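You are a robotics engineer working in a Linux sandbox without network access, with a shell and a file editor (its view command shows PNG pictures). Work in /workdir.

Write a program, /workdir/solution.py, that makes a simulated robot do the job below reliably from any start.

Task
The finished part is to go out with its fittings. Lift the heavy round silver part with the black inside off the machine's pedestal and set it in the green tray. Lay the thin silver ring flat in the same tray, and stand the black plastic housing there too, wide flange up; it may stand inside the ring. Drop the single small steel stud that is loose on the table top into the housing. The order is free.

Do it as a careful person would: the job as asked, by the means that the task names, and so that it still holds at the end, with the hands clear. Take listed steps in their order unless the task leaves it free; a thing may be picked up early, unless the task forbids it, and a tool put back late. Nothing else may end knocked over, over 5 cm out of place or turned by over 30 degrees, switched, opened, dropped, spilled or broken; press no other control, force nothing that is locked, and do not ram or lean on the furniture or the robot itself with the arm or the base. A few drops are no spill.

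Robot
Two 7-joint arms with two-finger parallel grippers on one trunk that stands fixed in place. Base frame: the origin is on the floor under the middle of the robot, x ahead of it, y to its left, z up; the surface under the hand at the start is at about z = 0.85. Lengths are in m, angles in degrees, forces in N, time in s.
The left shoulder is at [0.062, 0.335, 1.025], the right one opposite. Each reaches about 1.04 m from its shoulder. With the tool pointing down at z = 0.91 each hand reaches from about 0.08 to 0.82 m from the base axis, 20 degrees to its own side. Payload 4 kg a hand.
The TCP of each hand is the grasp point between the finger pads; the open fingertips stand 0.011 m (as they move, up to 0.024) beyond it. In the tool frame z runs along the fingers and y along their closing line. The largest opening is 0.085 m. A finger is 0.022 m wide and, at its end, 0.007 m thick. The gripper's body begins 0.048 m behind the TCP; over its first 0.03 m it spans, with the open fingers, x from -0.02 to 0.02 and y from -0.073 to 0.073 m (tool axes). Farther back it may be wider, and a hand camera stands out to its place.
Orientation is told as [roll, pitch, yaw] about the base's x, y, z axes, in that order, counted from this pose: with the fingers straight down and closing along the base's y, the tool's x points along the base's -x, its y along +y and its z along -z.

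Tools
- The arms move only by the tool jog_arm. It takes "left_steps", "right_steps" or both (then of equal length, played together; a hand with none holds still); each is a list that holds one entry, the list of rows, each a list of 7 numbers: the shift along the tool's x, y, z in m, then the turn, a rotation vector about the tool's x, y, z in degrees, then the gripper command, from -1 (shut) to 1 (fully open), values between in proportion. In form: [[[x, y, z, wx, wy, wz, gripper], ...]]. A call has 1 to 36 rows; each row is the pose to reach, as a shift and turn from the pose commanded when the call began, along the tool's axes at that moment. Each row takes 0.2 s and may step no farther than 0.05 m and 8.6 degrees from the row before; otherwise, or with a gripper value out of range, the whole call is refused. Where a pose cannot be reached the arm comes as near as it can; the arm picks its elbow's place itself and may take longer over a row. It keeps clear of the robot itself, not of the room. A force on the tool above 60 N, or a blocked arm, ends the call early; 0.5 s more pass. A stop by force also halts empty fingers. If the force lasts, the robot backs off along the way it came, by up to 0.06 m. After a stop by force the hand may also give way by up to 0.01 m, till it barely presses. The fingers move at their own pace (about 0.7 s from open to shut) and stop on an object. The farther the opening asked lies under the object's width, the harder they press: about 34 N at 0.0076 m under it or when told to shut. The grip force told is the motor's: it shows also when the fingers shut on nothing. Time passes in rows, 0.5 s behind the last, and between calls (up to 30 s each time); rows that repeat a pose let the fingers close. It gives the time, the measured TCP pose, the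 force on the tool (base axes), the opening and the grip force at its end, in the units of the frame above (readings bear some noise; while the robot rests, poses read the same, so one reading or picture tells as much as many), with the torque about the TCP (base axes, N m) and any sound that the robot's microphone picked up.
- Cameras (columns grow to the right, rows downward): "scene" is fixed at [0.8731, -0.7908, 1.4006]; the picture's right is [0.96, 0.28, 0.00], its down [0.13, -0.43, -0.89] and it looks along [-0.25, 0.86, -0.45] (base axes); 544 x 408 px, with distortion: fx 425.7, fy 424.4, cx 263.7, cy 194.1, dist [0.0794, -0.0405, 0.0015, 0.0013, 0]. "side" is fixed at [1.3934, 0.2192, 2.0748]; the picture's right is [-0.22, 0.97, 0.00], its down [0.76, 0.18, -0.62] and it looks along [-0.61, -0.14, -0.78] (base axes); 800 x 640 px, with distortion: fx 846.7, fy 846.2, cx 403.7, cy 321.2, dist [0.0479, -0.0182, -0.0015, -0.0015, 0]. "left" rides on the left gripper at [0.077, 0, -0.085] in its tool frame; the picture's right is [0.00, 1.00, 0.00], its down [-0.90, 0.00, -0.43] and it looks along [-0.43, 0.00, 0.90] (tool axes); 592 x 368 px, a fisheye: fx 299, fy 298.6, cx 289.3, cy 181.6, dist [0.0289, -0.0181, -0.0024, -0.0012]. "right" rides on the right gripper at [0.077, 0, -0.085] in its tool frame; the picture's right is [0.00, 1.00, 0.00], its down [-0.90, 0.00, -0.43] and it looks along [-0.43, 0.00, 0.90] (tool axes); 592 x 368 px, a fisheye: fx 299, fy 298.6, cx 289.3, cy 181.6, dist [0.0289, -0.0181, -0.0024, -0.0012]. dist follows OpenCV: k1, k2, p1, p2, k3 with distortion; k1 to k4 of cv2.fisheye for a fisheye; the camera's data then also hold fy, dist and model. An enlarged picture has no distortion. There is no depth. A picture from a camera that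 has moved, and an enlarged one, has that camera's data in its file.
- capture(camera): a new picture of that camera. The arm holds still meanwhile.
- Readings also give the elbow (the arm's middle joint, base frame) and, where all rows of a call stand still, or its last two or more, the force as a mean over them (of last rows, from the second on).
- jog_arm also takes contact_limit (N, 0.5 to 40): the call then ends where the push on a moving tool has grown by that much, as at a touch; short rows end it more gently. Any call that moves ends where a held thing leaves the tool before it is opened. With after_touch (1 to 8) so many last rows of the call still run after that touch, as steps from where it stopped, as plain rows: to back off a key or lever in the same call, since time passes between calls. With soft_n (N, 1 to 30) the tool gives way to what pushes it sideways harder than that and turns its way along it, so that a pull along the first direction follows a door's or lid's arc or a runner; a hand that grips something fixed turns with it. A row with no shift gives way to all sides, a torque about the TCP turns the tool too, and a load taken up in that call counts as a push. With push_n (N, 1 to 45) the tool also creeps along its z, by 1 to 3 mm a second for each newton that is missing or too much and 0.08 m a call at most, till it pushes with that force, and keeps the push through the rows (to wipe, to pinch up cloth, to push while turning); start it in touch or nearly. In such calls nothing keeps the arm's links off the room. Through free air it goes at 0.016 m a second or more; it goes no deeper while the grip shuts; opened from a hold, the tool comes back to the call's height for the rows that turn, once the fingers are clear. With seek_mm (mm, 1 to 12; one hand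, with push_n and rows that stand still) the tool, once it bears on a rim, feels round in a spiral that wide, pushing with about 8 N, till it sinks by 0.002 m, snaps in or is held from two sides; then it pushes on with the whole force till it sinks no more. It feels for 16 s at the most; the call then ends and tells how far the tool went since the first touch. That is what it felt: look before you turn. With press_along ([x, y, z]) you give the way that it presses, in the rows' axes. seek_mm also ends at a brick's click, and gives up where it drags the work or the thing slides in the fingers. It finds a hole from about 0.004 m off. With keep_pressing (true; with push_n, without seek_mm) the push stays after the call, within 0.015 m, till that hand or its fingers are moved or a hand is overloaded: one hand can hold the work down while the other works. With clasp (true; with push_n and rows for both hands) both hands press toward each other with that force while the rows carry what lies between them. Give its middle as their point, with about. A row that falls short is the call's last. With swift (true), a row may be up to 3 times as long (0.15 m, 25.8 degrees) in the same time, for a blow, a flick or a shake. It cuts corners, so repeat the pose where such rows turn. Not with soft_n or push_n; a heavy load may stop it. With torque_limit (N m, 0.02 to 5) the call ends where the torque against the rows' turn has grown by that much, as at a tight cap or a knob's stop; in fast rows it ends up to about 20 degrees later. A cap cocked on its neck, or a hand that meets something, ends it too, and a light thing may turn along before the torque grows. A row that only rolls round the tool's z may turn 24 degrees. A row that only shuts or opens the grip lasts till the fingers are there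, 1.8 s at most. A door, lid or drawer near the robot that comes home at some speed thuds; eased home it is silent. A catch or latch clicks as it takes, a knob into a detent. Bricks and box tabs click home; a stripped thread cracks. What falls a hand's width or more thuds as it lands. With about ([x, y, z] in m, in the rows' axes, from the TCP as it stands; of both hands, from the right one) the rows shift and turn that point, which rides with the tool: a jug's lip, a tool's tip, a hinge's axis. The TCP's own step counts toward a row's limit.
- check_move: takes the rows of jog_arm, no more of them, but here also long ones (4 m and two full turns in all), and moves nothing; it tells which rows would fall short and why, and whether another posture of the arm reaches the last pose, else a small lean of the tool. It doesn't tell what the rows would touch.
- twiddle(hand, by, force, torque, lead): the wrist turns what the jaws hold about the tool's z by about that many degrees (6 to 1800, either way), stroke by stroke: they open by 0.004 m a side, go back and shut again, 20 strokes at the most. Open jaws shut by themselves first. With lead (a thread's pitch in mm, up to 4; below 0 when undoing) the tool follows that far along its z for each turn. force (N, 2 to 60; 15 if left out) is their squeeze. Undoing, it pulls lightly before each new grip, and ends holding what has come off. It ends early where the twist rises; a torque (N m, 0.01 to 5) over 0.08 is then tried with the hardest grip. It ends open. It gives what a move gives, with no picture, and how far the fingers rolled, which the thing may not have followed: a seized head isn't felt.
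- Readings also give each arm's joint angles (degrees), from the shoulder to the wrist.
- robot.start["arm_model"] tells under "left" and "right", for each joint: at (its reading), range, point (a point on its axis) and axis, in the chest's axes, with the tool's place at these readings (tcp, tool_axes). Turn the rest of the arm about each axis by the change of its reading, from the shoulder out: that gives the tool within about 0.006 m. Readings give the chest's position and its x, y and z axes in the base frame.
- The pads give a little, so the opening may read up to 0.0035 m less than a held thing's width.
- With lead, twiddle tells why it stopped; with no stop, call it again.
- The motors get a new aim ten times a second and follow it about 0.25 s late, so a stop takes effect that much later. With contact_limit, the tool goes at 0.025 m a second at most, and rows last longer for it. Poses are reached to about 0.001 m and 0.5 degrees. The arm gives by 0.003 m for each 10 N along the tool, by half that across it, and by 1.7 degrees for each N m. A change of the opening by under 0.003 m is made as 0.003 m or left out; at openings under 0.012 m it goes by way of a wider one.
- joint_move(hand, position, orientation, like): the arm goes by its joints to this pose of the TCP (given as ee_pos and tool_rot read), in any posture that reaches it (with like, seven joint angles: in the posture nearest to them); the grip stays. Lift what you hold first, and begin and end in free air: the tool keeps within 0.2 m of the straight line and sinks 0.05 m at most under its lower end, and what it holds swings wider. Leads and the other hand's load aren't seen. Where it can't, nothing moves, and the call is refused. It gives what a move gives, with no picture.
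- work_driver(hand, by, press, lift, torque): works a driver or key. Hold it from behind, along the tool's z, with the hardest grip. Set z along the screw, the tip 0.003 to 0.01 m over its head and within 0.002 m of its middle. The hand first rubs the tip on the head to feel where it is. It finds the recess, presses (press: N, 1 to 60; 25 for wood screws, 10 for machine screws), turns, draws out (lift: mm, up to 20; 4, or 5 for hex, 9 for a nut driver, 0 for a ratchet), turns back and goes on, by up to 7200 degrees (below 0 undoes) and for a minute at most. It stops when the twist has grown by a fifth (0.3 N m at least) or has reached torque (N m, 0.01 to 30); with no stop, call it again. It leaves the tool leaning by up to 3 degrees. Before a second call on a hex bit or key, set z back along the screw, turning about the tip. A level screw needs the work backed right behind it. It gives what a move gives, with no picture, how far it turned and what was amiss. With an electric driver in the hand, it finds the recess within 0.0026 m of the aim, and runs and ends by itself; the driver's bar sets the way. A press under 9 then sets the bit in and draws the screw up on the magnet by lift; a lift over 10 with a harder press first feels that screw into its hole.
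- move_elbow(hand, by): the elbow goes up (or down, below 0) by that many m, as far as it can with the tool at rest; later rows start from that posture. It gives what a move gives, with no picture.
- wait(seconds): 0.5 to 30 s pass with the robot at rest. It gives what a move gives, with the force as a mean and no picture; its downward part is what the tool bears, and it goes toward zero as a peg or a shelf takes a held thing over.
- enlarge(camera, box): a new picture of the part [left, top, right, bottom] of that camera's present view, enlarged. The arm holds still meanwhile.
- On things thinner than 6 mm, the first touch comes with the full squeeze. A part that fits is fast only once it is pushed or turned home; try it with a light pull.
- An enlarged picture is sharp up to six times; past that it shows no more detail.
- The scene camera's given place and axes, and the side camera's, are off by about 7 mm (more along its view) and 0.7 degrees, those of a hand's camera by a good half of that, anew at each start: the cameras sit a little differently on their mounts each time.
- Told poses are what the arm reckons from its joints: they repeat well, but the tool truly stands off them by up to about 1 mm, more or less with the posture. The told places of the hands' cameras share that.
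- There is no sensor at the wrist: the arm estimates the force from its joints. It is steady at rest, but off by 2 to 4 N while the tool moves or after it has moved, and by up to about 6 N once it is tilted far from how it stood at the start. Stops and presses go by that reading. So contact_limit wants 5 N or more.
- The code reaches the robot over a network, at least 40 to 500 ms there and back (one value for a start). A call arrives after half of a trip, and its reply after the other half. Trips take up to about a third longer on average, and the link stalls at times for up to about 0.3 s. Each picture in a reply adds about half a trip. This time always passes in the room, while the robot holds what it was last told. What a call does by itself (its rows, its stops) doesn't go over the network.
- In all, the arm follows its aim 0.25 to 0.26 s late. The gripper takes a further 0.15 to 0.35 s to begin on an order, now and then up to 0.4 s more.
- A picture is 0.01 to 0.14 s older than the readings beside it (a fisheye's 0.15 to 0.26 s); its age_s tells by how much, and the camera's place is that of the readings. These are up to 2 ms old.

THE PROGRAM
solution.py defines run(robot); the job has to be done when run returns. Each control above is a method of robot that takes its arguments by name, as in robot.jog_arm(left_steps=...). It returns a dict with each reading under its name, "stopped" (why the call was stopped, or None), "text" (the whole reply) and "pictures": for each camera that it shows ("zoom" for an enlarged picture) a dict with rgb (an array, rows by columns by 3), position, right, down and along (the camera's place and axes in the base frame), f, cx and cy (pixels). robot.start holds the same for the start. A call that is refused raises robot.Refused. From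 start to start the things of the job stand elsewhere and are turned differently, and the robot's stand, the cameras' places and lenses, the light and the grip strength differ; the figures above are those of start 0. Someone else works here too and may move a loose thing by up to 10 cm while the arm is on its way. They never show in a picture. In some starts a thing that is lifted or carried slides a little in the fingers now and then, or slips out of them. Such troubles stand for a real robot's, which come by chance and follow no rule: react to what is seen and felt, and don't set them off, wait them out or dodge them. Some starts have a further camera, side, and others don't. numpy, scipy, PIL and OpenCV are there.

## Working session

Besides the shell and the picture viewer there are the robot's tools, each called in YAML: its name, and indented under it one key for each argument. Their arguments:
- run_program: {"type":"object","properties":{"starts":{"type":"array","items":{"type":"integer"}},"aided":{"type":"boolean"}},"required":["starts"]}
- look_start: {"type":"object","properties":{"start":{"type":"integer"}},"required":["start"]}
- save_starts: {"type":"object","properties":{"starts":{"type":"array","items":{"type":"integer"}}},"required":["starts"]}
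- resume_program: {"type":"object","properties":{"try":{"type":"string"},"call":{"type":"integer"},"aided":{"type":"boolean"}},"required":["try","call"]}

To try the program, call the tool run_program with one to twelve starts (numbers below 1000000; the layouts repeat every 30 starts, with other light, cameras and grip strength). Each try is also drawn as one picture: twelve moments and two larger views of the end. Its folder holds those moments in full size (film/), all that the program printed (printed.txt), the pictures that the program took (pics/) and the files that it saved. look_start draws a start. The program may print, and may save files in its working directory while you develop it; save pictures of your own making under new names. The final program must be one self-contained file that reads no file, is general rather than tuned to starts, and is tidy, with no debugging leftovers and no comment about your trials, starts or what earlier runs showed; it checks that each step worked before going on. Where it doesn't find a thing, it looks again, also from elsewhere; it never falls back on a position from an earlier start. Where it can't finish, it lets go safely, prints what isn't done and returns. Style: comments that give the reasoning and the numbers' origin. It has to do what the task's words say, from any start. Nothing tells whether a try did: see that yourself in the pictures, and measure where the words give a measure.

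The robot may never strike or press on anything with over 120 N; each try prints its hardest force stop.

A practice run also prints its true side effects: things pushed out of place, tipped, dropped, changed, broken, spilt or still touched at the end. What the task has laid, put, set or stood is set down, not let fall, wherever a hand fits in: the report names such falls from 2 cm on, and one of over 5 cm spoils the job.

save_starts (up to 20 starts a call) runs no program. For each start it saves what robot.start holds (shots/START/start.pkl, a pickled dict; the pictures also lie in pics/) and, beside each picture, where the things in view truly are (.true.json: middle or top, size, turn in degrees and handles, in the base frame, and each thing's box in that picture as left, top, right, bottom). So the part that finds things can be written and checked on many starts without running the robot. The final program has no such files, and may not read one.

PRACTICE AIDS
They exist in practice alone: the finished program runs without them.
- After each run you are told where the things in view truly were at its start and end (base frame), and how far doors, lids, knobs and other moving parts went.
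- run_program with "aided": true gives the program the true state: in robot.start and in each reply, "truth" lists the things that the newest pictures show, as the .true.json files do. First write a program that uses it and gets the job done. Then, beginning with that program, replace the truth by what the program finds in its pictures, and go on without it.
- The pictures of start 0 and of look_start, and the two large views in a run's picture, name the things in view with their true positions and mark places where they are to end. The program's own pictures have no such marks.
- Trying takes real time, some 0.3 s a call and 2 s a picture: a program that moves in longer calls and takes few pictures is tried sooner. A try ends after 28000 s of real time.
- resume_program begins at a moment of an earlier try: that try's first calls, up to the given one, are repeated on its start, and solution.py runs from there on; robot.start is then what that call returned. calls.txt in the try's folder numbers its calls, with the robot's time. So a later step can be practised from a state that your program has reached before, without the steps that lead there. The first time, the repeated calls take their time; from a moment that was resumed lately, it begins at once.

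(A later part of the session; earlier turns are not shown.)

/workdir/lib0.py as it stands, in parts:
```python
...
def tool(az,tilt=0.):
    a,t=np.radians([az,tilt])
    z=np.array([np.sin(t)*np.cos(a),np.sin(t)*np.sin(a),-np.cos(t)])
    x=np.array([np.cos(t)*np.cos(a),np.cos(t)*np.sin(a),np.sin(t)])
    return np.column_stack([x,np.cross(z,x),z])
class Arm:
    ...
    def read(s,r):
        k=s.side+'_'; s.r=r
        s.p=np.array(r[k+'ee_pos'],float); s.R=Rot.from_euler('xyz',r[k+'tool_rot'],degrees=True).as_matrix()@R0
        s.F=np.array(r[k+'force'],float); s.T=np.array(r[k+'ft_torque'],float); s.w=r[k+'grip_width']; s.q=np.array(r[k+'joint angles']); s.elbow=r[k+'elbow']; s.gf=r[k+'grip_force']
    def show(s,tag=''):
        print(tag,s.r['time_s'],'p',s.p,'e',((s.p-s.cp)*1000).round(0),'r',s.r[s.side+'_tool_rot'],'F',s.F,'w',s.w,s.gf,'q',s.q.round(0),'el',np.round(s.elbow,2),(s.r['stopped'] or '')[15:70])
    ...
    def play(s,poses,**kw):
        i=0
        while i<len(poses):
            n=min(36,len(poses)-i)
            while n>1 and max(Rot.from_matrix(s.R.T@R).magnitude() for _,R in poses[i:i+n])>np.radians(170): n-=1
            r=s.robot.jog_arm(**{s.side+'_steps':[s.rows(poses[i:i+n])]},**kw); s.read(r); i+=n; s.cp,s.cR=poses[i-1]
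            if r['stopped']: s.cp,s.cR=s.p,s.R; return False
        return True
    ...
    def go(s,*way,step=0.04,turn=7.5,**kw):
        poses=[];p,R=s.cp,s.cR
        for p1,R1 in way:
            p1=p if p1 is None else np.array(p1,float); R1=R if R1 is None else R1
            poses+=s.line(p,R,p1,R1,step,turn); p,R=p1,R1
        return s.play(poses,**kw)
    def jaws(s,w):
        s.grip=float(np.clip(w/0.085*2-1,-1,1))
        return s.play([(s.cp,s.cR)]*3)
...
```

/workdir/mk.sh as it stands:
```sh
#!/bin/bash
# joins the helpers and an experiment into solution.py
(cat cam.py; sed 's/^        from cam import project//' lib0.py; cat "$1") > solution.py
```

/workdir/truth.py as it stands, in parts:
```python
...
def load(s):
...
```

```bash
cd /workdir; cat > bench.py <<'E'
def unit(a): return np.array([np.cos(np.radians(a)),np.sin(np.radians(a)),0])
def part(robot):
    r=robot.capture(camera='right'); t=[t for t in r.get('truth',[]) if t['name']=='round part']; return t[0]
def brief(t): return (t['centre'],t['tilt'],t['yaw'],t['foot_top_z'])
def corner(t,ext=0.019):
    t=np.radians(t); return ext*np.sin(t)-0.011*np.cos(t), -ext*np.cos(t)-0.011*np.sin(t)
def fetch(robot,R,L,dest):
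    C=np.array([t for t in robot.start['truth'] if t['name']=='round part'][0]['centre']); C[2]=0
    L.go(([0.33,0.36,1.2],None))
    az,t=-8,45
    R.go(([0.4,C[1]+0.03,1.15],tool(90)),([0.45,C[1]+0.03,1.15],tool(0,10)),([0.70,C[1]+0.02,1.10],tool(az,50)))
    R.jaws(0.069)
    p=C-corner(t)[0]*unit(az)
    R.go((p+[-0.1,0,1.06],tool(az,t))); R.read(robot.move_elbow(hand='right',by=-0.17))
    R.go((p+[-0.02,0,1.05],tool(az,t)),(p+[0,0,1.03],tool(az,t))); R.show('above')
    R.go((p+[0,0,0.975],tool(az,t)),step=0.003,contact_limit=8); R.show('touch')
    R.jaws(0); R.show('grip'); z0=R.p[2]; print(brief(part(robot)))
    R.go((R.cp+[0,0,0.010],None),step=0.004); R.show('pull')
    for k in range(9):
        R.go(([R.cp[0]-0.02,R.cp[1]-0.003,min(R.p[2]+0.012,z0+0.04)],None),step=0.006); R.show('drag')
        print('    ',brief(part(robot)))
    R.read(robot.move_elbow(hand='right',by=0.17))
    d=np.array(dest)+p-C
    R.go(([d[0],d[1],R.cp[2]],None),([d[0],d[1],0.92],None),step=0.015); print(brief(part(robot))); R.show('low')
    R.go(([d[0],d[1],z0-0.112],None),step=0.005); R.jaws(0.07); R.go((R.cp+[0,0,0.07],None))
def trial(robot,R,az,tau,uoff,w=0.069,back=0.0):
    t=part(robot); yaw=t['yaw']+90
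    C=np.array(t['centre']); C[2]=0.91; cx,cz=corner(tau)
    p=C+(uoff-cx)*unit(az+yaw); Rm=tool(az+yaw,tau); down=np.array([0,0,-1.])
    R.jaws(w)
    R.go((p-0.05*down,Rm)); R.go((p-0.015*down,Rm))
    R.go((p+0.05*down,Rm),step=0.004,contact_limit=8); dep=R.p[2]+cz+0.112
    if back: R.go((R.cp-back*down,None))
    R.jaws(0); w0=R.w; z=R.p[2]+cz+0.112; p0=R.cp
    R.go((p0+[0,0,0.03],None),step=0.008); a=part(robot); w1=R.w; ra=a['centre'][2]-0.88-(R.p[2]+cz+0.112-z)
    R.play([(R.cp+[0.02*(k%4<2),0,0.02*(k%2==0)],R.cR) for k in range(8)]); b=part(robot); rb=b['centre'][2]-0.88-(R.p[2]+cz+0.112-z)
    print(f'az {az} tau {tau} u {uoff} w {w}: corner {dep:.4f} {z:.4f} width {w0} {w1} {R.w} tilt {a["tilt"]} {b["tilt"]} dyaw {a["yaw"]-t["yaw"]} slid {ra*1000:.0f} {rb*1000:.0f}',t['centre'])
    R.go((p0+[0,0,0.001],None),step=0.008); R.jaws(w); R.go((R.cp-0.06*down,None))
E
cat > e7.py <<'E'
def run(robot):
    np.set_printoptions(precision=4,suppress=True,linewidth=200)
    R=Arm(robot,'right'); L=Arm(robot,'left')
    fetch(robot,R,L,[0.59,-0.08,0])
    for a in [(-19,40,0),(-19,45,0),(-19,45,-0.004),(-19,45,0.004),(-19,50,0),(-19,50,0.004),(-5,47,0),(0,47,0),(11,50,0),(5,54,0)]:
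        trial(robot,R,*a)
E
cat bench.py e7.py > /tmp/e.py; ./mk.sh /tmp/e.py
```

```text
(no output)
```

run_program:
  starts: [17]
  aided: true

```text
start 17: the program ran to its end; ended at 273 s after 165 calls; force stops 0; side effects: none; picture: runs/012_start17/film.png
truly, at the start (base frame, m): round part middle [0.93, -0.134, 0.992], turned -90.0 degrees; outfeed tray top [0.331, 0.0, 0.854], turned -90.0 degrees; bezel ring middle [0.577, -0.275, 0.865], turned -94.0 degrees; plastic housing middle [0.361, 0.355, 0.9], turned 84.0 degrees; spare stud middle [0.447, -0.246, 0.86], turned 122.0 degrees; outfeed tray middle [0.331, 0.0, 0.862], turned -90.0 degrees
truly, at the end (base frame, m): round part middle [0.592, -0.09, 0.88], turned -84.0 degrees; outfeed tray top [0.331, 0.0, 0.854], turned -90.0 degrees; bezel ring middle [0.577, -0.275, 0.865], turned -94.0 degrees; plastic housing middle [0.361, 0.355, 0.9], turned 84.0 degrees; spare stud middle [0.447, -0.246, 0.86], turned 122.0 degrees; first chain link middle [0.774, -0.065, 0.933], turned to 2.7 degrees (shut -4.0, open 46.0); second chain link middle [0.774, -0.035, 0.933], turned to -4.0 degrees (shut -4.0, open 46.0); third chain link middle [0.774, -0.009, 0.923], turned to 45.5 degrees (shut -4.0, open 46.0); eighth chain link middle [0.774, -0.095, 0.861], turned to 0.0 degrees (shut -4.0, open 46.0); seventh chain link middle [0.774, -0.065, 0.861], turned to -0.0 degrees (shut -4.0, open 46.0); ninth chain link middle [0.774, -0.125, 0.861], turned to 0.0 degrees (shut -4.0, open 46.0); fourth chain link middle [0.774, 0.001, 0.897], turned to 45.6 degrees (shut -4.0, open 46.0); sixth chain link middle [0.774, -0.035, 0.861], turned to 44.6 degrees (shut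 -4.0, open 46.0); tenth chain link middle [0.774, -0.155, 0.861], turned to -0.0 degrees (shut -4.0, open 46.0); fifth chain link middle [0.774, -0.009, 0.872], turned to 45.6 degrees (shut -4.0, open 46.0); eleventh chain link middle [0.774, -0.185, 0.861], turned to -0.0 degrees (shut -4.0, open 46.0)
truly, parts that move: first chain link turns from -4 (shut) to 46 (open) degrees: 1.5 at the start, 1.5 to 2.7 on the way, 2.7 at the end; second chain link turns from -4 (shut) to 46 (open) degrees: -1.7 at the start, -4 to -1.7 on the way, -4 at the end; third chain link turns from -4 (shut) to 46 (open) degrees: 44.4 at the start, 44.4 to 45.5 on the way, 45.5 at the end; fourth chain link turns from -4 (shut) to 46 (open) degrees: 45.6 at the start, 45.6 to 45.6 on the way, 45.6 at the end; eighth chain link turns from -4 (shut) to 46 (open) degrees: 0 at the start, 0 to 0 on the way, 0 at the end; ninth chain link turns from -4 (shut) to 46 (open) degrees: 0 at the start, 0 to 0 on the way, 0 at the end; seventh chain link turns from -4 (shut) to 46 (open) degrees: -0 at the start, -0 to -0 on the way, -0 at the end; tenth chain link turns from -4 (shut) to 46 (open) degrees: 0 at the start, 0 to 0 on the way, -0 at the end
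.0612 21.1 q [ 51.  70. 102.  63. -84.  65.  10.] el [ 0.32 -0.03  1.16] 
     ([0.831, -0.147, 1.021], 5, -89.0, [0.984, 1.059])
drag 43.5 p [ 0.8044 -0.1513  1.052 ] e [ 0. -0.  0.] r [0.1, 44.7, 172.1] F [  0.4   0.8 -10.2] w 0.0612 21.7 q [ 53.  68. 103.  68. -83.  66.  12.] el [ 0.31 -0.02  1.17] 
     ([0.812, -0.15, 1.032], 5, -89.0, [0.994, 1.069])
drag 46.5 p [ 0.784  -0.154   1.0524] e [-0. -0.  1.] r [0.1, 44.8, 172.1] F [ -0.1  -0.2 -10.3] w 0.0612 21.6 q [ 56.  68. 103.  73. -83.  65.  15.] el [ 0.29 -0.01  1.18] 
     ([0.791, -0.152, 1.032], 5, -89.0, [0.995, 1.069])
drag 48.8 p [ 0.764  -0.1566  1.0519] e [-0.  0.  0.] r [0.1, 44.8, 172.2] F [-0.2  1.8 -9.2] w 0.0612 21.6 q [ 59.  67. 104.  78. -82.  64.  18.] el [ 0.27 -0.    1.18] 
     ([0.772, -0.155, 1.032], 5, -89.0, [0.994, 1.069])
drag 51.1 p [ 0.7438 -0.1596  1.0516] e [-0.  0. -0.] r [0.1, 44.8, 172.1] F [ 1.4  0.7 -9.1] w 0.0612 22.0 q [ 62.  67. 106.  82. -83.  65.  20.] el [0.26 0.01 1.18] 
     ([0.751, -0.158, 1.031], 5, -89.0, [0.994, 1.069])
([0.592, -0.077, 0.902], 6, -89.0, [0.863, 0.94])
low 60.1 p [ 0.5846 -0.0791  0.9216] e [0. 0. 2.] r [-0.6, 45.1, 171.4] F [-0.5  0.9 -5.7] w 0.0612 21.7 q [ 80.  43.  59. 111. -22.  10. -29.] el [ 0.12 -0.04  1.33] 
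az -19 tau 40 u 0 w 0.069: corner 1.0076 1.0105 width 0.0573 0.0 0.0 tilt 10 10 dyaw 0.0 slid -8 -8 [0.592, -0.079, 0.893]
az -19 tau 45 u 0 w 0.069: corner 1.0093 1.0127 width 0.0559 0.0 0.0 tilt 9 9 dyaw 0.0 slid -5 -6 [0.593, -0.081, 0.892]
az -19 tau 45 u -0.004 w 0.069: corner 1.0108 1.0119 width 0.0552 0.032 0.0 tilt 9 9 dyaw 0.0 slid -6 -7 [0.592, -0.082, 0.892]
az -19 tau 45 u 0.004 w 0.069: corner 1.0088 1.0120 width 0.0564 0.0455 0.0 tilt 9 9 dyaw 1.0 slid -4 -4 [0.592, -0.083, 0.892]
az -19 tau 50 u 0 w 0.069: corner 1.0121 1.0207 width 0.0336 0.0 0.0 tilt 8 8 dyaw 1.0 slid -10 -11 [0.592, -0.085, 0.892]
az -19 tau 50 u 0.004 w 0.069: corner 1.0092 1.0199 width 0.0329 0.0 0.0 tilt 0 0 dyaw 0.0 slid -17 -17 [0.592, -0.088, 0.891]
az -5 tau 47 u 0 w 0.069: corner 0.9899 0.9914 width 0.0616 0.0612 0.0612 tilt 0 0 dyaw 1.0 slid 0 -1 [0.592, -0.095, 0.88]
az 0 tau 47 u 0 w 0.069: corner 0.9902 0.9916 width 0.0621 0.0621 0.0621 tilt 1 1 dyaw 0.0 slid 0 -0 [0.593, -0.092, 0.88]
az 11 tau 50 u 0 w 0.069: corner 0.9937 0.9953 width 0.0612 0.0612 0.0612 tilt 2 3 dyaw -1.0 slid -1 0 [0.592, -0.09, 0.88]
az 5 tau 54 u 0 w 0.069: corner 0.9947 0.9985 width 0.058 0.0012 0.0 tilt 0 0 dyaw 0.0 slid -18 -19 [0.592, -0.09, 0.88]
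```

```bash
cd /workdir; D=$(ls -d runs/* | tail -1); head -n 18 $D/printed.txt | cut -c1-200; echo $D
```

```text
above 21.6 p [ 0.924  -0.1327  1.0301] e [-0.  1.  0.] r [0.3, 45.0, 172.4] F [-0.4  0.   1.7] w 0.0692 0.0 q [ 31.  73. 102.  24. -83.  67. -14.] el [ 0.41 -0.13  1.14] 
touch 24.8 p [ 0.9243 -0.1328  1.0101] e [0. 0. 0.] r [0.2, 44.9, 172.3] F [0.3 0.4 2.3] w 0.0692 0.0 q [ 33.  74. 100.  28. -83.  65. -12.] el [ 0.41 -0.12  1.13] 11 (right hand): the force on the to
grip 27.1 p [ 0.9243 -0.1353  1.0118] e [ 0. -3.  2.] r [0.4, 45.1, 172.1] F [-2.6 -1.4  4.3] w 0.0612 21.7 q [ 33.  74. 100.  28. -82.  65. -12.] el [ 0.41 -0.12  1.13] 
([0.931, -0.134, 0.992], 0, -90.0, [0.962, 1.022])
pull 29.3 p [ 0.9241 -0.1334  1.0121] e [-0. -1. -8.] r [0.4, 44.7, 172.4] F [-2.2 -1.8 -3.5] w 0.0612 21.3 q [ 32.  74. 100.  27. -82.  65. -12.] el [ 0.41 -0.12  1.14] 
drag 31.0 p [ 0.9047 -0.1352  1.0157] e [ 0.  1. -8.] r [-0.1, 44.6, 171.9] F [-0.4  2.4 -3.5] w 0.0612 21.9 q [ 37.  73.  99.  37. -82.  64.  -6.] el [ 0.39 -0.1   1.14] 
     ([0.912, -0.134, 0.996], 4, -89.0, [0.96, 1.031])
drag 33.3 p [ 0.8847 -0.1381  1.0168] e [  0.   1. -11.] r [0.5, 44.4, 172.3] F [ 0.5  0.9 -7.8] w 0.0612 21.8 q [ 41.  73. 101.  45. -84.  65.  -1.] el [ 0.37 -0.07  1.14] 
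     ([0.892, -0.137, 0.996], 5, -89.0, [0.959, 1.033])
drag 35.6 p [ 0.8646 -0.1399  1.0172] e [  0.   2. -12.] r [0.9, 44.3, 172.7] F [  2.2   1.1 -10.3] w 0.0612 21.5 q [ 45.  73. 100.  52. -84.  64.   3.] el [ 0.36 -0.06  1.15] 
     ([0.872, -0.14, 0.997], 5, -89.0, [0.959, 1.034])
drag 38.7 p [ 0.8446 -0.1459  1.0291] e [ 0. -1. -0.] r [0.2, 44.7, 172.2] F [  0.    0.9 -10.6] w 0.0612 21.9 q [ 48.  71. 100.  59. -83.  64.   7.] el [ 0.34 -0.04  1.16] 
     ([0.852, -0.144, 1.009], 5, -89.0, [0.971, 1.046])
drag 41.0 p [ 0.8239 -0.148   1.0415] e [-0. -0.  0.] r [0.2, 44.7, 172.2] F [  1.9   1.2 -10.6] w 0.0612 21.1 q [ 51.  70. 102.  63. -84.  65.  10.] el [ 0.32 -0.03  1.16] 
     ([0.831, -0.147, 1.021], 5, -89.0, [0.984, 1.059])
drag 43.5 p [ 0.8044 -0.1513  1.052 ] e [ 0. -0.  0.] r [0.1, 44.7, 172.1] F [  0.4   0.8 -10.2] w 0.0612 21.7 q [ 53.  68. 103.  68. -83.  66.  12.] el [ 0.31 -0.02  1.17] 
     ([0.812, -0.15, 1.032], 5, -89.0, [0.994, 1.069])
drag 46.5 p [ 0.784  -0.154   1.0524] e [-0. -0.  1.] r [0.1, 44.8, 172.1] F [ -0.1  -0.2 -10.3] w 0.0612 21.6 q [ 56.  68. 103.  73. -83.  65.  15.] el [ 0.29 -0.01  1.18] 
runs/012_start17
```

```bash
cd /workdir && ls && cat cam.py lib0.py mk.sh truth.py && cat bench.py
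```

```text
bench.py
cam.py
cap.py
e1.py
e2.py
e3.py
e4.py
e5.py
e6.py
e7.py
kin.py
lib0.py
mk.sh
mont.py
pics
runs
shots
solution.py
start0
truth.py
v
import numpy as np, cv2, json
from PIL import Image
def loadcam(path):
    c=json.load(open(path.replace('.png','.json')))
    c={k:(np.array(v,float) if isinstance(v,list) else v) for k,v in c.items()}
    c['rgb']=np.array(Image.open(path).convert('RGB')); return c
def axes(c): return np.array([c['right'],c['down'],c['along']],float)
def project(c,P):
    P=np.asarray(P,float); q=(P-c['position'])@axes(c).T
    x,y,z=q[...,0],q[...,1],q[...,2]
    m=c.get('model')
    if m=='fisheye':
        r=np.hypot(x,y); th=np.arctan2(r,z); k=c['dist']; t2=th*th
        td=th*(1+t2*(k[0]+t2*(k[1]+t2*(k[2]+t2*k[3])))); s=td/np.maximum(r,1e-9); a,b=x*s,y*s
    else:
        a,b=x/z,y/z
        if m=='radial':
            k1,k2,p1,p2,k3=c['dist']; r2=a*a+b*b; s=1+r2*(k1+r2*(k2+r2*k3))
            a,b=a*s+2*p1*a*b+p2*(r2+2*a*a), b*s+p1*(r2+2*b*b)+2*p2*a*b
    return np.stack([c['cx']+c['f']*a,c['cy']+c.get('fy',c['f'])*b],-1)
def ray(c,uv):
    uv=np.asarray(uv,float); sh=uv.shape[:-1]; p=uv.reshape(-1,1,2)
    K=np.array([[c['f'],0,c['cx']],[0,c.get('fy',c['f']),c['cy']],[0,0,1]])
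    m=c.get('model')
    if m=='fisheye': n=cv2.fisheye.undistortPoints(p,K,np.array(c['dist'],float))
    elif m=='radial': n=cv2.undistortPoints(p,K,np.array(c['dist'],float))
    else: n=cv2.undistortPoints(p,K,None)
    n=n.reshape(-1,2); d=np.c_[n,np.ones(len(n))]@axes(c); d/=np.linalg.norm(d,axis=1)[:,None]
    return d.reshape(sh+(3,))
def onplane(c,uv,z):
    d=ray(c,uv); t=(z-c['position'][2])/d[...,2]; return c['position']+d*t[...,None]
def tri(obs):
    A=np.zeros((3,3));b=np.zeros(3);L=[]
    for c,uv in obs:
        d=ray(c,uv); M=np.eye(3)-np.outer(d,d); A+=M; b+=M@c['position']; L.append((M,c['position']))
    p=np.linalg.solve(A,b); return p,[round(float(np.linalg.norm(M@(p-o))),4) for M,o in L]
def ortho(c,x0,x1,y0,y1,z,res):
    xs=np.arange(x0,x1,res); ys=np.arange(y0,y1,res)
    X,Y=np.meshgrid(xs,ys,indexing='ij'); uv=project(c,np.stack([X,Y,np.full_like(X,z)],-1)).astype(np.float32)
    return cv2.remap(c['rgb'],uv[...,0],uv[...,1],cv2.INTER_LINEAR)
import numpy as np, cv2
from scipy.spatial.transform import Rotation as Rot
R0=np.diag([-1.,1,-1])
def tool(az,tilt=0.):
    a,t=np.radians([az,tilt])
    z=np.array([np.sin(t)*np.cos(a),np.sin(t)*np.sin(a),-np.cos(t)])
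    x=np.array([np.cos(t)*np.cos(a),np.cos(t)*np.sin(a),np.sin(t)])
    return np.column_stack([x,np.cross(z,x),z])
class Arm:
    def __init__(s,robot,side):
        s.robot=robot; s.side=side; s.grip=1.; s.read(robot.start); s.cp,s.cR=s.p,s.R
    def read(s,r):
        k=s.side+'_'; s.r=r
        s.p=np.array(r[k+'ee_pos'],float); s.R=Rot.from_euler('xyz',r[k+'tool_rot'],degrees=True).as_matrix()@R0
        s.F=np.array(r[k+'force'],float); s.T=np.array(r[k+'ft_torque'],float); s.w=r[k+'grip_width']; s.q=np.array(r[k+'joint angles']); s.elbow=r[k+'elbow']; s.gf=r[k+'grip_force']
    def show(s,tag=''):
        print(tag,s.r['time_s'],'p',s.p,'e',((s.p-s.cp)*1000).round(0),'r',s.r[s.side+'_tool_rot'],'F',s.F,'w',s.w,s.gf,'q',s.q.round(0),'el',np.round(s.elbow,2),(s.r['stopped'] or '')[15:70])
    def rows(s,poses):
        return [[*map(float,s.cR.T@(p-s.cp)),*map(float,np.degrees(Rot.from_matrix(s.cR.T@R).as_rotvec())),float(s.grip)] for p,R in poses]
    def play(s,poses,**kw):
        i=0
        while i<len(poses):
            n=min(36,len(poses)-i)
            while n>1 and max(Rot.from_matrix(s.R.T@R).magnitude() for _,R in poses[i:i+n])>np.radians(170): n-=1
            r=s.robot.jog_arm(**{s.side+'_steps':[s.rows(poses[i:i+n])]},**kw); s.read(r); i+=n; s.cp,s.cR=poses[i-1]
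            if r['stopped']: s.cp,s.cR=s.p,s.R; return False
        return True
    def line(s,p0,Ra,p1,Rb,step,turn=8.):
        v=Rot.from_matrix(Ra.T@Rb).as_rotvec()
        n=max(1,int(np.ceil(max(np.linalg.norm(p1-p0)/step,np.degrees(np.linalg.norm(v))/turn))))
        return [(p0+(p1-p0)*k/n,Ra@Rot.from_rotvec(v*k/n).as_matrix()) for k in range(1,n+1)]
    def go(s,*way,step=0.04,turn=7.5,**kw):
        poses=[];p,R=s.cp,s.cR
        for p1,R1 in way:
            p1=p if p1 is None else np.array(p1,float); R1=R if R1 is None else R1
            poses+=s.line(p,R,p1,R1,step,turn); p,R=p1,R1
        return s.play(poses,**kw)
    def jaws(s,w):
        s.grip=float(np.clip(w/0.085*2-1,-1,1))
        return s.play([(s.cp,s.cR)]*3)
    def pic(s): return s.robot.capture(camera=s.side)['pictures'][s.side]
    def zoom(s,P,rad,c=None):
        from cam import project
        c=c or s.r['pictures'][s.side]
        uv=project(c,np.array(P)); h=c['f']*rad/np.linalg.norm(np.array(P)-c['position'])
        b=[int(max(0,uv[0]-h)),int(max(0,uv[1]-h)),int(min(591,uv[0]+h)),int(min(367,uv[1]+h))]
        return s.robot.enlarge(camera=s.side,box=b)['pictures']['zoom']
#!/bin/bash
# joins the helpers and an experiment into solution.py
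(cat cam.py; sed 's/^        from cam import project//' lib0.py; cat "$1") > solution.py
import pickle,json,glob
def load(s):
    d=pickle.load(open(f'/workdir/shots/{s}/start.pkl','rb'))
    T={}
    for f in glob.glob(f'/workdir/shots/{s}/pics/*.true.json'):
        for t in json.load(open(f))['things']:
            if 'centre' in t and 'size' in t: T[t['name']]=t
            elif 'centre' in t: T.setdefault(t['name'],t)
    return d,T
def unit(a): return np.array([np.cos(np.radians(a)),np.sin(np.radians(a)),0])
def part(robot):
    r=robot.capture(camera='right'); t=[t for t in r.get('truth',[]) if t['name']=='round part']; return t[0]
def brief(t): return (t['centre'],t['tilt'],t['yaw'],t['foot_top_z'])
def corner(t,ext=0.019):
    t=np.radians(t); return ext*np.sin(t)-0.011*np.cos(t), -ext*np.cos(t)-0.011*np.sin(t)
def fetch(robot,R,L,dest):
    C=np.array([t for t in robot.start['truth'] if t['name']=='round part'][0]['centre']); C[2]=0
    L.go(([0.33,0.36,1.2],None))
    az,t=-8,45
    R.go(([0.4,C[1]+0.03,1.15],tool(90)),([0.45,C[1]+0.03,1.15],tool(0,10)),([0.70,C[1]+0.02,1.10],tool(az,50)))
    R.jaws(0.069)
    p=C-corner(t)[0]*unit(az)
    R.go((p+[-0.1,0,1.06],tool(az,t))); R.read(robot.move_elbow(hand='right',by=-0.17))
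    R.go((p+[-0.02,0,1.05],tool(az,t)),(p+[0,0,1.03],tool(az,t))); R.show('above')
    R.go((p+[0,0,0.975],tool(az,t)),step=0.003,contact_limit=8); R.show('touch')
    R.jaws(0); R.show('grip'); z0=R.p[2]; print(brief(part(robot)))
    R.go((R.cp+[0,0,0.010],None),step=0.004); R.show('pull')
    for k in range(9):
        R.go(([R.cp[0]-0.02,R.cp[1]-0.003,min(R.p[2]+0.012,z0+0.04)],None),step=0.006); R.show('drag')
        print('    ',brief(part(robot)))
    R.read(robot.move_elbow(hand='right',by=0.17))
    d=np.array(dest)+p-C
    R.go(([d[0],d[1],R.cp[2]],None),([d[0],d[1],0.92],None),step=0.015); print(brief(part(robot))); R.show('low')
    R.go(([d[0],d[1],z0-0.112],None),step=0.005); R.jaws(0.07); R.go((R.cp+[0,0,0.07],None))
def trial(robot,R,az,tau,uoff,w=0.069,back=0.0):
    t=part(robot); yaw=t['yaw']+90
    C=np.array(t['centre']); C[2]=0.91; cx,cz=corner(tau)
    p=C+(uoff-cx)*unit(az+yaw); Rm=tool(az+yaw,tau); down=np.array([0,0,-1.])
    R.jaws(w)
    R.go((p-0.05*down,Rm)); R.go((p-0.015*down,Rm))
    R.go((p+0.05*down,Rm),step=0.004,contact_limit=8); dep=R.p[2]+cz+0.112
    if back: R.go((R.cp-back*down,None))
    R.jaws(0); w0=R.w; z=R.p[2]+cz+0.112; p0=R.cp
    R.go((p0+[0,0,0.03],None),step=0.008); a=part(robot); w1=R.w; ra=a['centre'][2]-0.88-(R.p[2]+cz+0.112-z)
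    R.play([(R.cp+[0.02*(k%4<2),0,0.02*(k%2==0)],R.cR) for k in range(8)]); b=part(robot); rb=b['centre'][2]-0.88-(R.p[2]+cz+0.112-z)
    print(f'az {az} tau {tau} u {uoff} w {w}: corner {dep:.4f} {z:.4f} width {w0} {w1} {R.w} tilt {a["tilt"]} {b["tilt"]} dyaw {a["yaw"]-t["yaw"]} slid {ra*1000:.0f} {rb*1000:.0f}',t['centre'])
    R.go((p0+[0,0,0.001],None),step=0.008); R.jaws(w); R.go((R.cp-0.06*down,None))
```

```bash
cd /workdir && cat e7.py kin.py mont.py; ls runs; cat shots/0/pics/000_scene.true.json
```

```text
def run(robot):
    np.set_printoptions(precision=4,suppress=True,linewidth=200)
    R=Arm(robot,'right'); L=Arm(robot,'left')
    fetch(robot,R,L,[0.59,-0.08,0])
    for a in [(-19,40,0),(-19,45,0),(-19,45,-0.004),(-19,45,0.004),(-19,50,0),(-19,50,0.004),(-5,47,0),(0,47,0),(11,50,0),(5,54,0)]:
        trial(robot,R,*a)
import numpy as np
from scipy.spatial.transform import Rotation as Rot
def rotm(a,t):
    K=np.array([[0,-a[2],a[1]],[a[2],0,-a[0]],[-a[1],a[0],0]]); return np.eye(3)+np.sin(t)*K+(1-np.cos(t))*K@K
class Kin:
    def __init__(s,start,side):
        m=start['arm_model'][side]; c=np.array(start['chest position'])
        s.q0=np.array(m['at']); s.P=np.array(m['point'])+c; s.A=np.array(m['axis']); s.A/=np.linalg.norm(s.A,axis=1)[:,None]
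        s.tcp=np.array(m['tcp'])+c; s.R=np.array(m['tool_axes']).T; s.range=np.array(m['range'])
    def fk(s,q):
        R=np.eye(3);t=np.zeros(3);P=[];A=[]
        for i in range(7):
            P.append(R@s.P[i]+t);A.append(R@s.A[i])
            Ri=rotm(s.A[i],np.radians(q[i]-s.q0[i])); t=t+R@(s.P[i]-Ri@s.P[i]); R=R@Ri
        return R@s.tcp+t,R@s.R,np.array(P),np.array(A)
    def torque(s,q,W=0,com=None):
        p,R,P,A=s.fk(q); sh,el,wr=P[1],P[3],P[5]
        u1=(el-sh)/np.linalg.norm(el-sh);u2=(wr-el)/np.linalg.norm(wr-el);u3=R[:,2]
        M=[(1.1636,sh+0.0996*u1,1),(1.1636,sh+0.328*u1,2),(0.9302,el+0.0755*u2,3),(0.6781,el+0.272*u2,4),(0.6781,wr+0.045*u3,5),(0.5,wr+0.136*u3,6),(0.9,wr+0.217*u3,6),(W/9.81,p if com is None else com,6)]
        tau=np.zeros(7)
        for m,c,j in M:
            for i in range(j+1): tau[i]+=np.cross(c-P[i],[0,0,-9.81*m])@A[i]
        return tau
import sys
from PIL import Image, ImageDraw
# usage: mont.py out cols cellw files...
out,cols,cw=sys.argv[1],int(sys.argv[2]),int(sys.argv[3]); fs=sys.argv[4:]
ims=[Image.open(f).convert('RGB') for f in fs]
ims=[i.resize((cw,int(i.height*cw/i.width)),Image.LANCZOS) for i in ims]
rows=[ims[k:k+cols] for k in range(0,len(ims),cols)]
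H=sum(max(i.height for i in r) for r in rows)
W=Image.new('RGB',(cols*cw,H)); y=0;n=0
for r in rows:
    for k,i in enumerate(r):
        W.paste(i,(k*cw,y)); ImageDraw.Draw(W).text((k*cw+3,y+3),'/'.join(fs[n].split('/')[-3::2]),fill=(255,255,0)); n+=1
    y+=max(i.height for i in r)
W.save(out)
003_start0
004_start0
005_start0
006_start0
007_start0
008_start0
009_start0
010_start10
011_start17
012_start17
{"time_s": 0.0, "things": [{"name": "round part", "centre": [0.93, -0.135, 0.992], "size": [0.157, 0.15, 0.06], "yaw": -90.0, "tilt": 0, "foot_top_z": [0.962, 1.022], "box": [357, 207, 456, 287]}, {"name": "outfeed tray", "top": [0.415, 0.0, 0.854], "size": [0.344, 0.184], "yaw": -90.0}, {"name": "bezel ring", "centre": [0.635, -0.253, 0.865], "size": [0.171, 0.168, 0.03], "yaw": 176.0, "tilt": 0, "foot_top_z": [0.85, 0.88], "box": [173, 284, 269, 358]}, {"name": "plastic housing", "centre": [0.488, 0.345, 0.9], "size": [0.161, 0.144, 0.1], "yaw": -15.0, "tilt": 0, "foot_top_z": [0.85, 0.95], "box": [225, 144, 274, 183]}, {"name": "spare stud", "centre": [0.395, -0.335, 0.86], "size": [0.014, 0.013, 0.02], "yaw": -17.0, "tilt": 0, "foot_top_z": [0.85, 0.869], "box": [71, 316, 81, 328]}, {"name": "outfeed tray", "centre": [0.415, 0.0, 0.862], "size": [0.36, 0.2, 0.024], "yaw": -90.0, "tilt": 0, "foot_top_z": [0.85, 0.874], "box": [143, 188, 238, 281]}]}
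```

View /workdir/start0/pics/000_side.png

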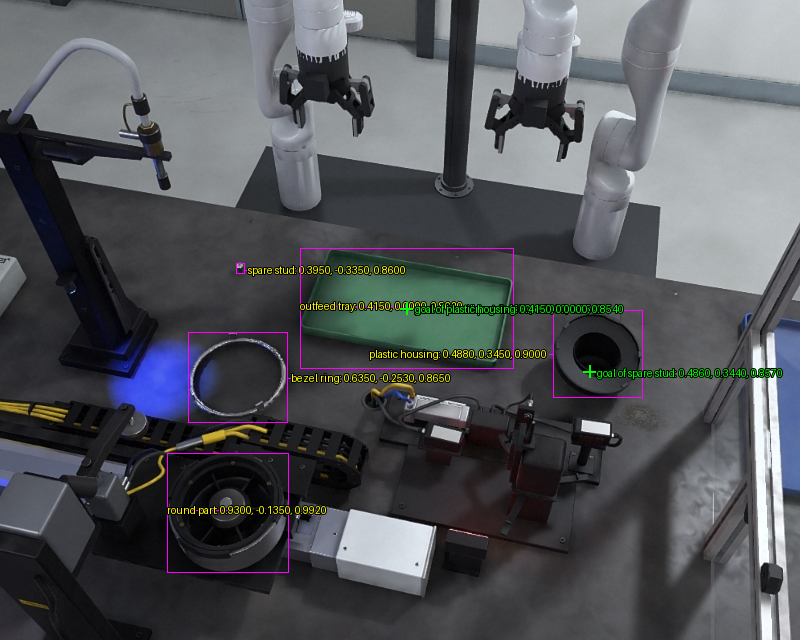

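```bash
cd /workdir && python3 mont.py v/a.png 2 592 shots/0/pics/000_scene.png shots/0/pics/000_right.png shots/0/pics/000_left.png shots/5/pics/000_right.png && python3 -c "
from truth import *
import numpy as np
for s in range(30):
    d,T=load(s)
    f=lambda n:(np.round(T[n]['centre'][:2],3).tolist(),T[n]['yaw']) if n in T else None
    print(s,'P',f('round part')[0],'T',f('outfeed tray'),'R',f('bezel ring'),'H',f('plastic housing'),'S',f('spare stud'),'side' in d['pictures'])
"
```

```text
0 P [0.93, -0.135] T ([0.415, 0.0], -90.0) R ([0.635, -0.253], 176.0) H ([0.488, 0.345], -15.0) S ([0.395, -0.335], -17.0) True
1 P [0.93, -0.135] T ([0.412, 0.0], -90.0) R ([0.642, -0.12], -90.0) H ([0.422, 0.326], -167.0) S ([0.317, -0.261], -112.0) True
2 P [0.93, -0.085] T ([0.421, 0.05], -90.0) R ([0.645, -0.162], -83.0) H ([0.307, 0.354], 88.0) S ([0.294, -0.398], -142.0) True
3 P [0.93, -0.185] T ([0.419, -0.05], -90.0) R ([0.642, -0.152], 92.0) H ([0.374, 0.299], -13.0) S ([0.312, -0.412], 13.0) True
4 P [0.93, -0.135] T ([0.408, 0.0], -90.0) R ([0.647, -0.072], -7.0) H ([0.345, 0.314], -172.0) S ([0.3, -0.283], 157.0) True
5 P [0.93, -0.135] T ([0.399, 0.0], -90.0) R ([0.628, -0.25], 175.0) H ([0.368, 0.355], -86.0) S ([0.276, -0.227], -45.0) True
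6 P [0.93, -0.085] T ([0.408, 0.05], -90.0) R ([0.638, -0.07], -90.0) H ([0.432, 0.37], 178.0) S ([0.433, -0.328], 56.0) True
7 P [0.93, -0.135] T ([0.309, 0.0], -90.0) R ([0.548, -0.103], 6.0) H ([0.346, 0.309], -167.0) S ([0.397, -0.49], 109.0) True
8 P [0.93, -0.135] T ([0.406, 0.0], -90.0) R ([0.636, -0.12], -90.0) H ([0.38, 0.316], 10.0) S ([0.316, -0.383], -43.0) True
9 P [0.93, -0.185] T ([0.429, -0.05], -90.0) R ([0.646, -0.256], 93.0) H ([0.428, 0.232], 174.0) S ([0.309, -0.321], 0.0) True
10 P [0.98, -0.085] T ([0.359, 0.05], -90.0) R ([0.627, -0.115], -6.0) H ([0.387, 0.376], 178.0) S ([0.543, -0.351], -24.0) True
11 P [0.93, -0.135] T ([0.344, 0.0], -90.0) R ([0.599, -0.228], -88.0) H ([0.476, 0.289], 171.0) S ([0.421, -0.49], 159.0) True
12 P [0.93, -0.135] T ([0.404, 0.0], -90.0) R ([0.633, -0.071], -84.0) H ([0.407, 0.308], -103.0) S ([0.306, -0.285], 99.0) True
13 P [0.93, -0.134] T ([0.415, 0.0], -90.0) R ([0.64, -0.248], 176.0) H ([0.402, 0.308], 174.0) S ([0.417, -0.207], 104.0) True
14 P [0.93, -0.085] T ([0.343, 0.05], -90.0) R ([0.557, -0.223], 91.0) H ([0.399, 0.364], -5.0) S ([0.274, -0.347], 30.0) True
15 P [0.93, -0.085] T ([0.322, 0.05], -90.0) R ([0.641, -0.11], 95.0) H ([0.415, 0.375], -2.0) S ([0.26, -0.361], 136.0) True
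16 P [0.93, -0.134] T ([0.325, 0.0], -90.0) R ([0.605, -0.215], 7.0) H ([0.308, 0.341], 80.0) S ([0.273, -0.352], 50.0) True
17 P [0.93, -0.134] T ([0.331, 0.0], -90.0) R ([0.577, -0.275], -94.0) H ([0.361, 0.355], 84.0) S ([0.447, -0.246], 122.0) True
18 P [0.98, -0.084] T ([0.42, 0.099], -90.0) R ([0.65, -0.021], -90.0) H ([0.39, 0.407], 105.0) S ([0.544, -0.188], 77.0) True
19 P [0.98, -0.135] T ([0.372, 0.0], -90.0) R ([0.672, -0.077], 6.0) H ([0.412, 0.279], 172.0) S ([0.507, -0.242], 99.0) True
20 P [0.93, -0.085] T ([0.422, 0.05], -90.0) R ([0.626, -0.117], 86.0) H ([0.409, 0.351], 89.0) S ([0.361, -0.272], -51.0) True
21 P [0.93, -0.135] T ([0.43, 0.0], -90.0) R ([0.644, -0.193], 6.0) H ([0.316, 0.337], -85.0) S ([0.454, -0.326], -24.0) True
22 P [0.93, -0.135] T ([0.31, 0.0], -90.0) R ([0.663, -0.213], 173.0) H ([0.376, 0.32], 1.0) S ([0.413, -0.395], 70.0) True
23 P [0.93, -0.135] T ([0.406, 0.0], -90.0) R ([0.636, -0.12], -90.0) H ([0.466, 0.31], 99.0) S ([0.454, -0.231], -54.0) True
24 P [0.93, -0.135] T ([0.425, 0.0], -90.0) R ([0.655, -0.12], -90.0) H ([0.296, 0.285], 170.0) S ([0.413, -0.331], -161.0) True
25 P [0.98, -0.085] T ([0.353, 0.05], -90.0) R ([0.659, -0.026], 94.0) H ([0.468, 0.354], -176.0) S ([0.465, -0.209], -30.0) True
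26 P [0.93, -0.135] T ([0.402, 0.0], -90.0) R ([0.632, -0.12], -90.0) H ([0.468, 0.312], -104.0) S ([0.364, -0.447], -173.0) True
27 P [0.93, -0.085] T ([0.437, 0.05], -90.0) R ([0.665, -0.07], -90.0) H ([0.373, 0.336], -170.0) S ([0.366, -0.299], -73.0) True
28 P [0.98, -0.185] T ([0.42, 0.001], -90.0) R ([0.561, -0.328], -88.0) H ([0.508, 0.303], -9.0) S ([0.316, -0.294], -6.0) True
29 P [0.93, -0.135] T ([0.426, 0.0], -90.0) R ([0.658, -0.182], 92.0) H ([0.343, 0.298], -88.0) S ([0.491, -0.279], 7.0) True
```

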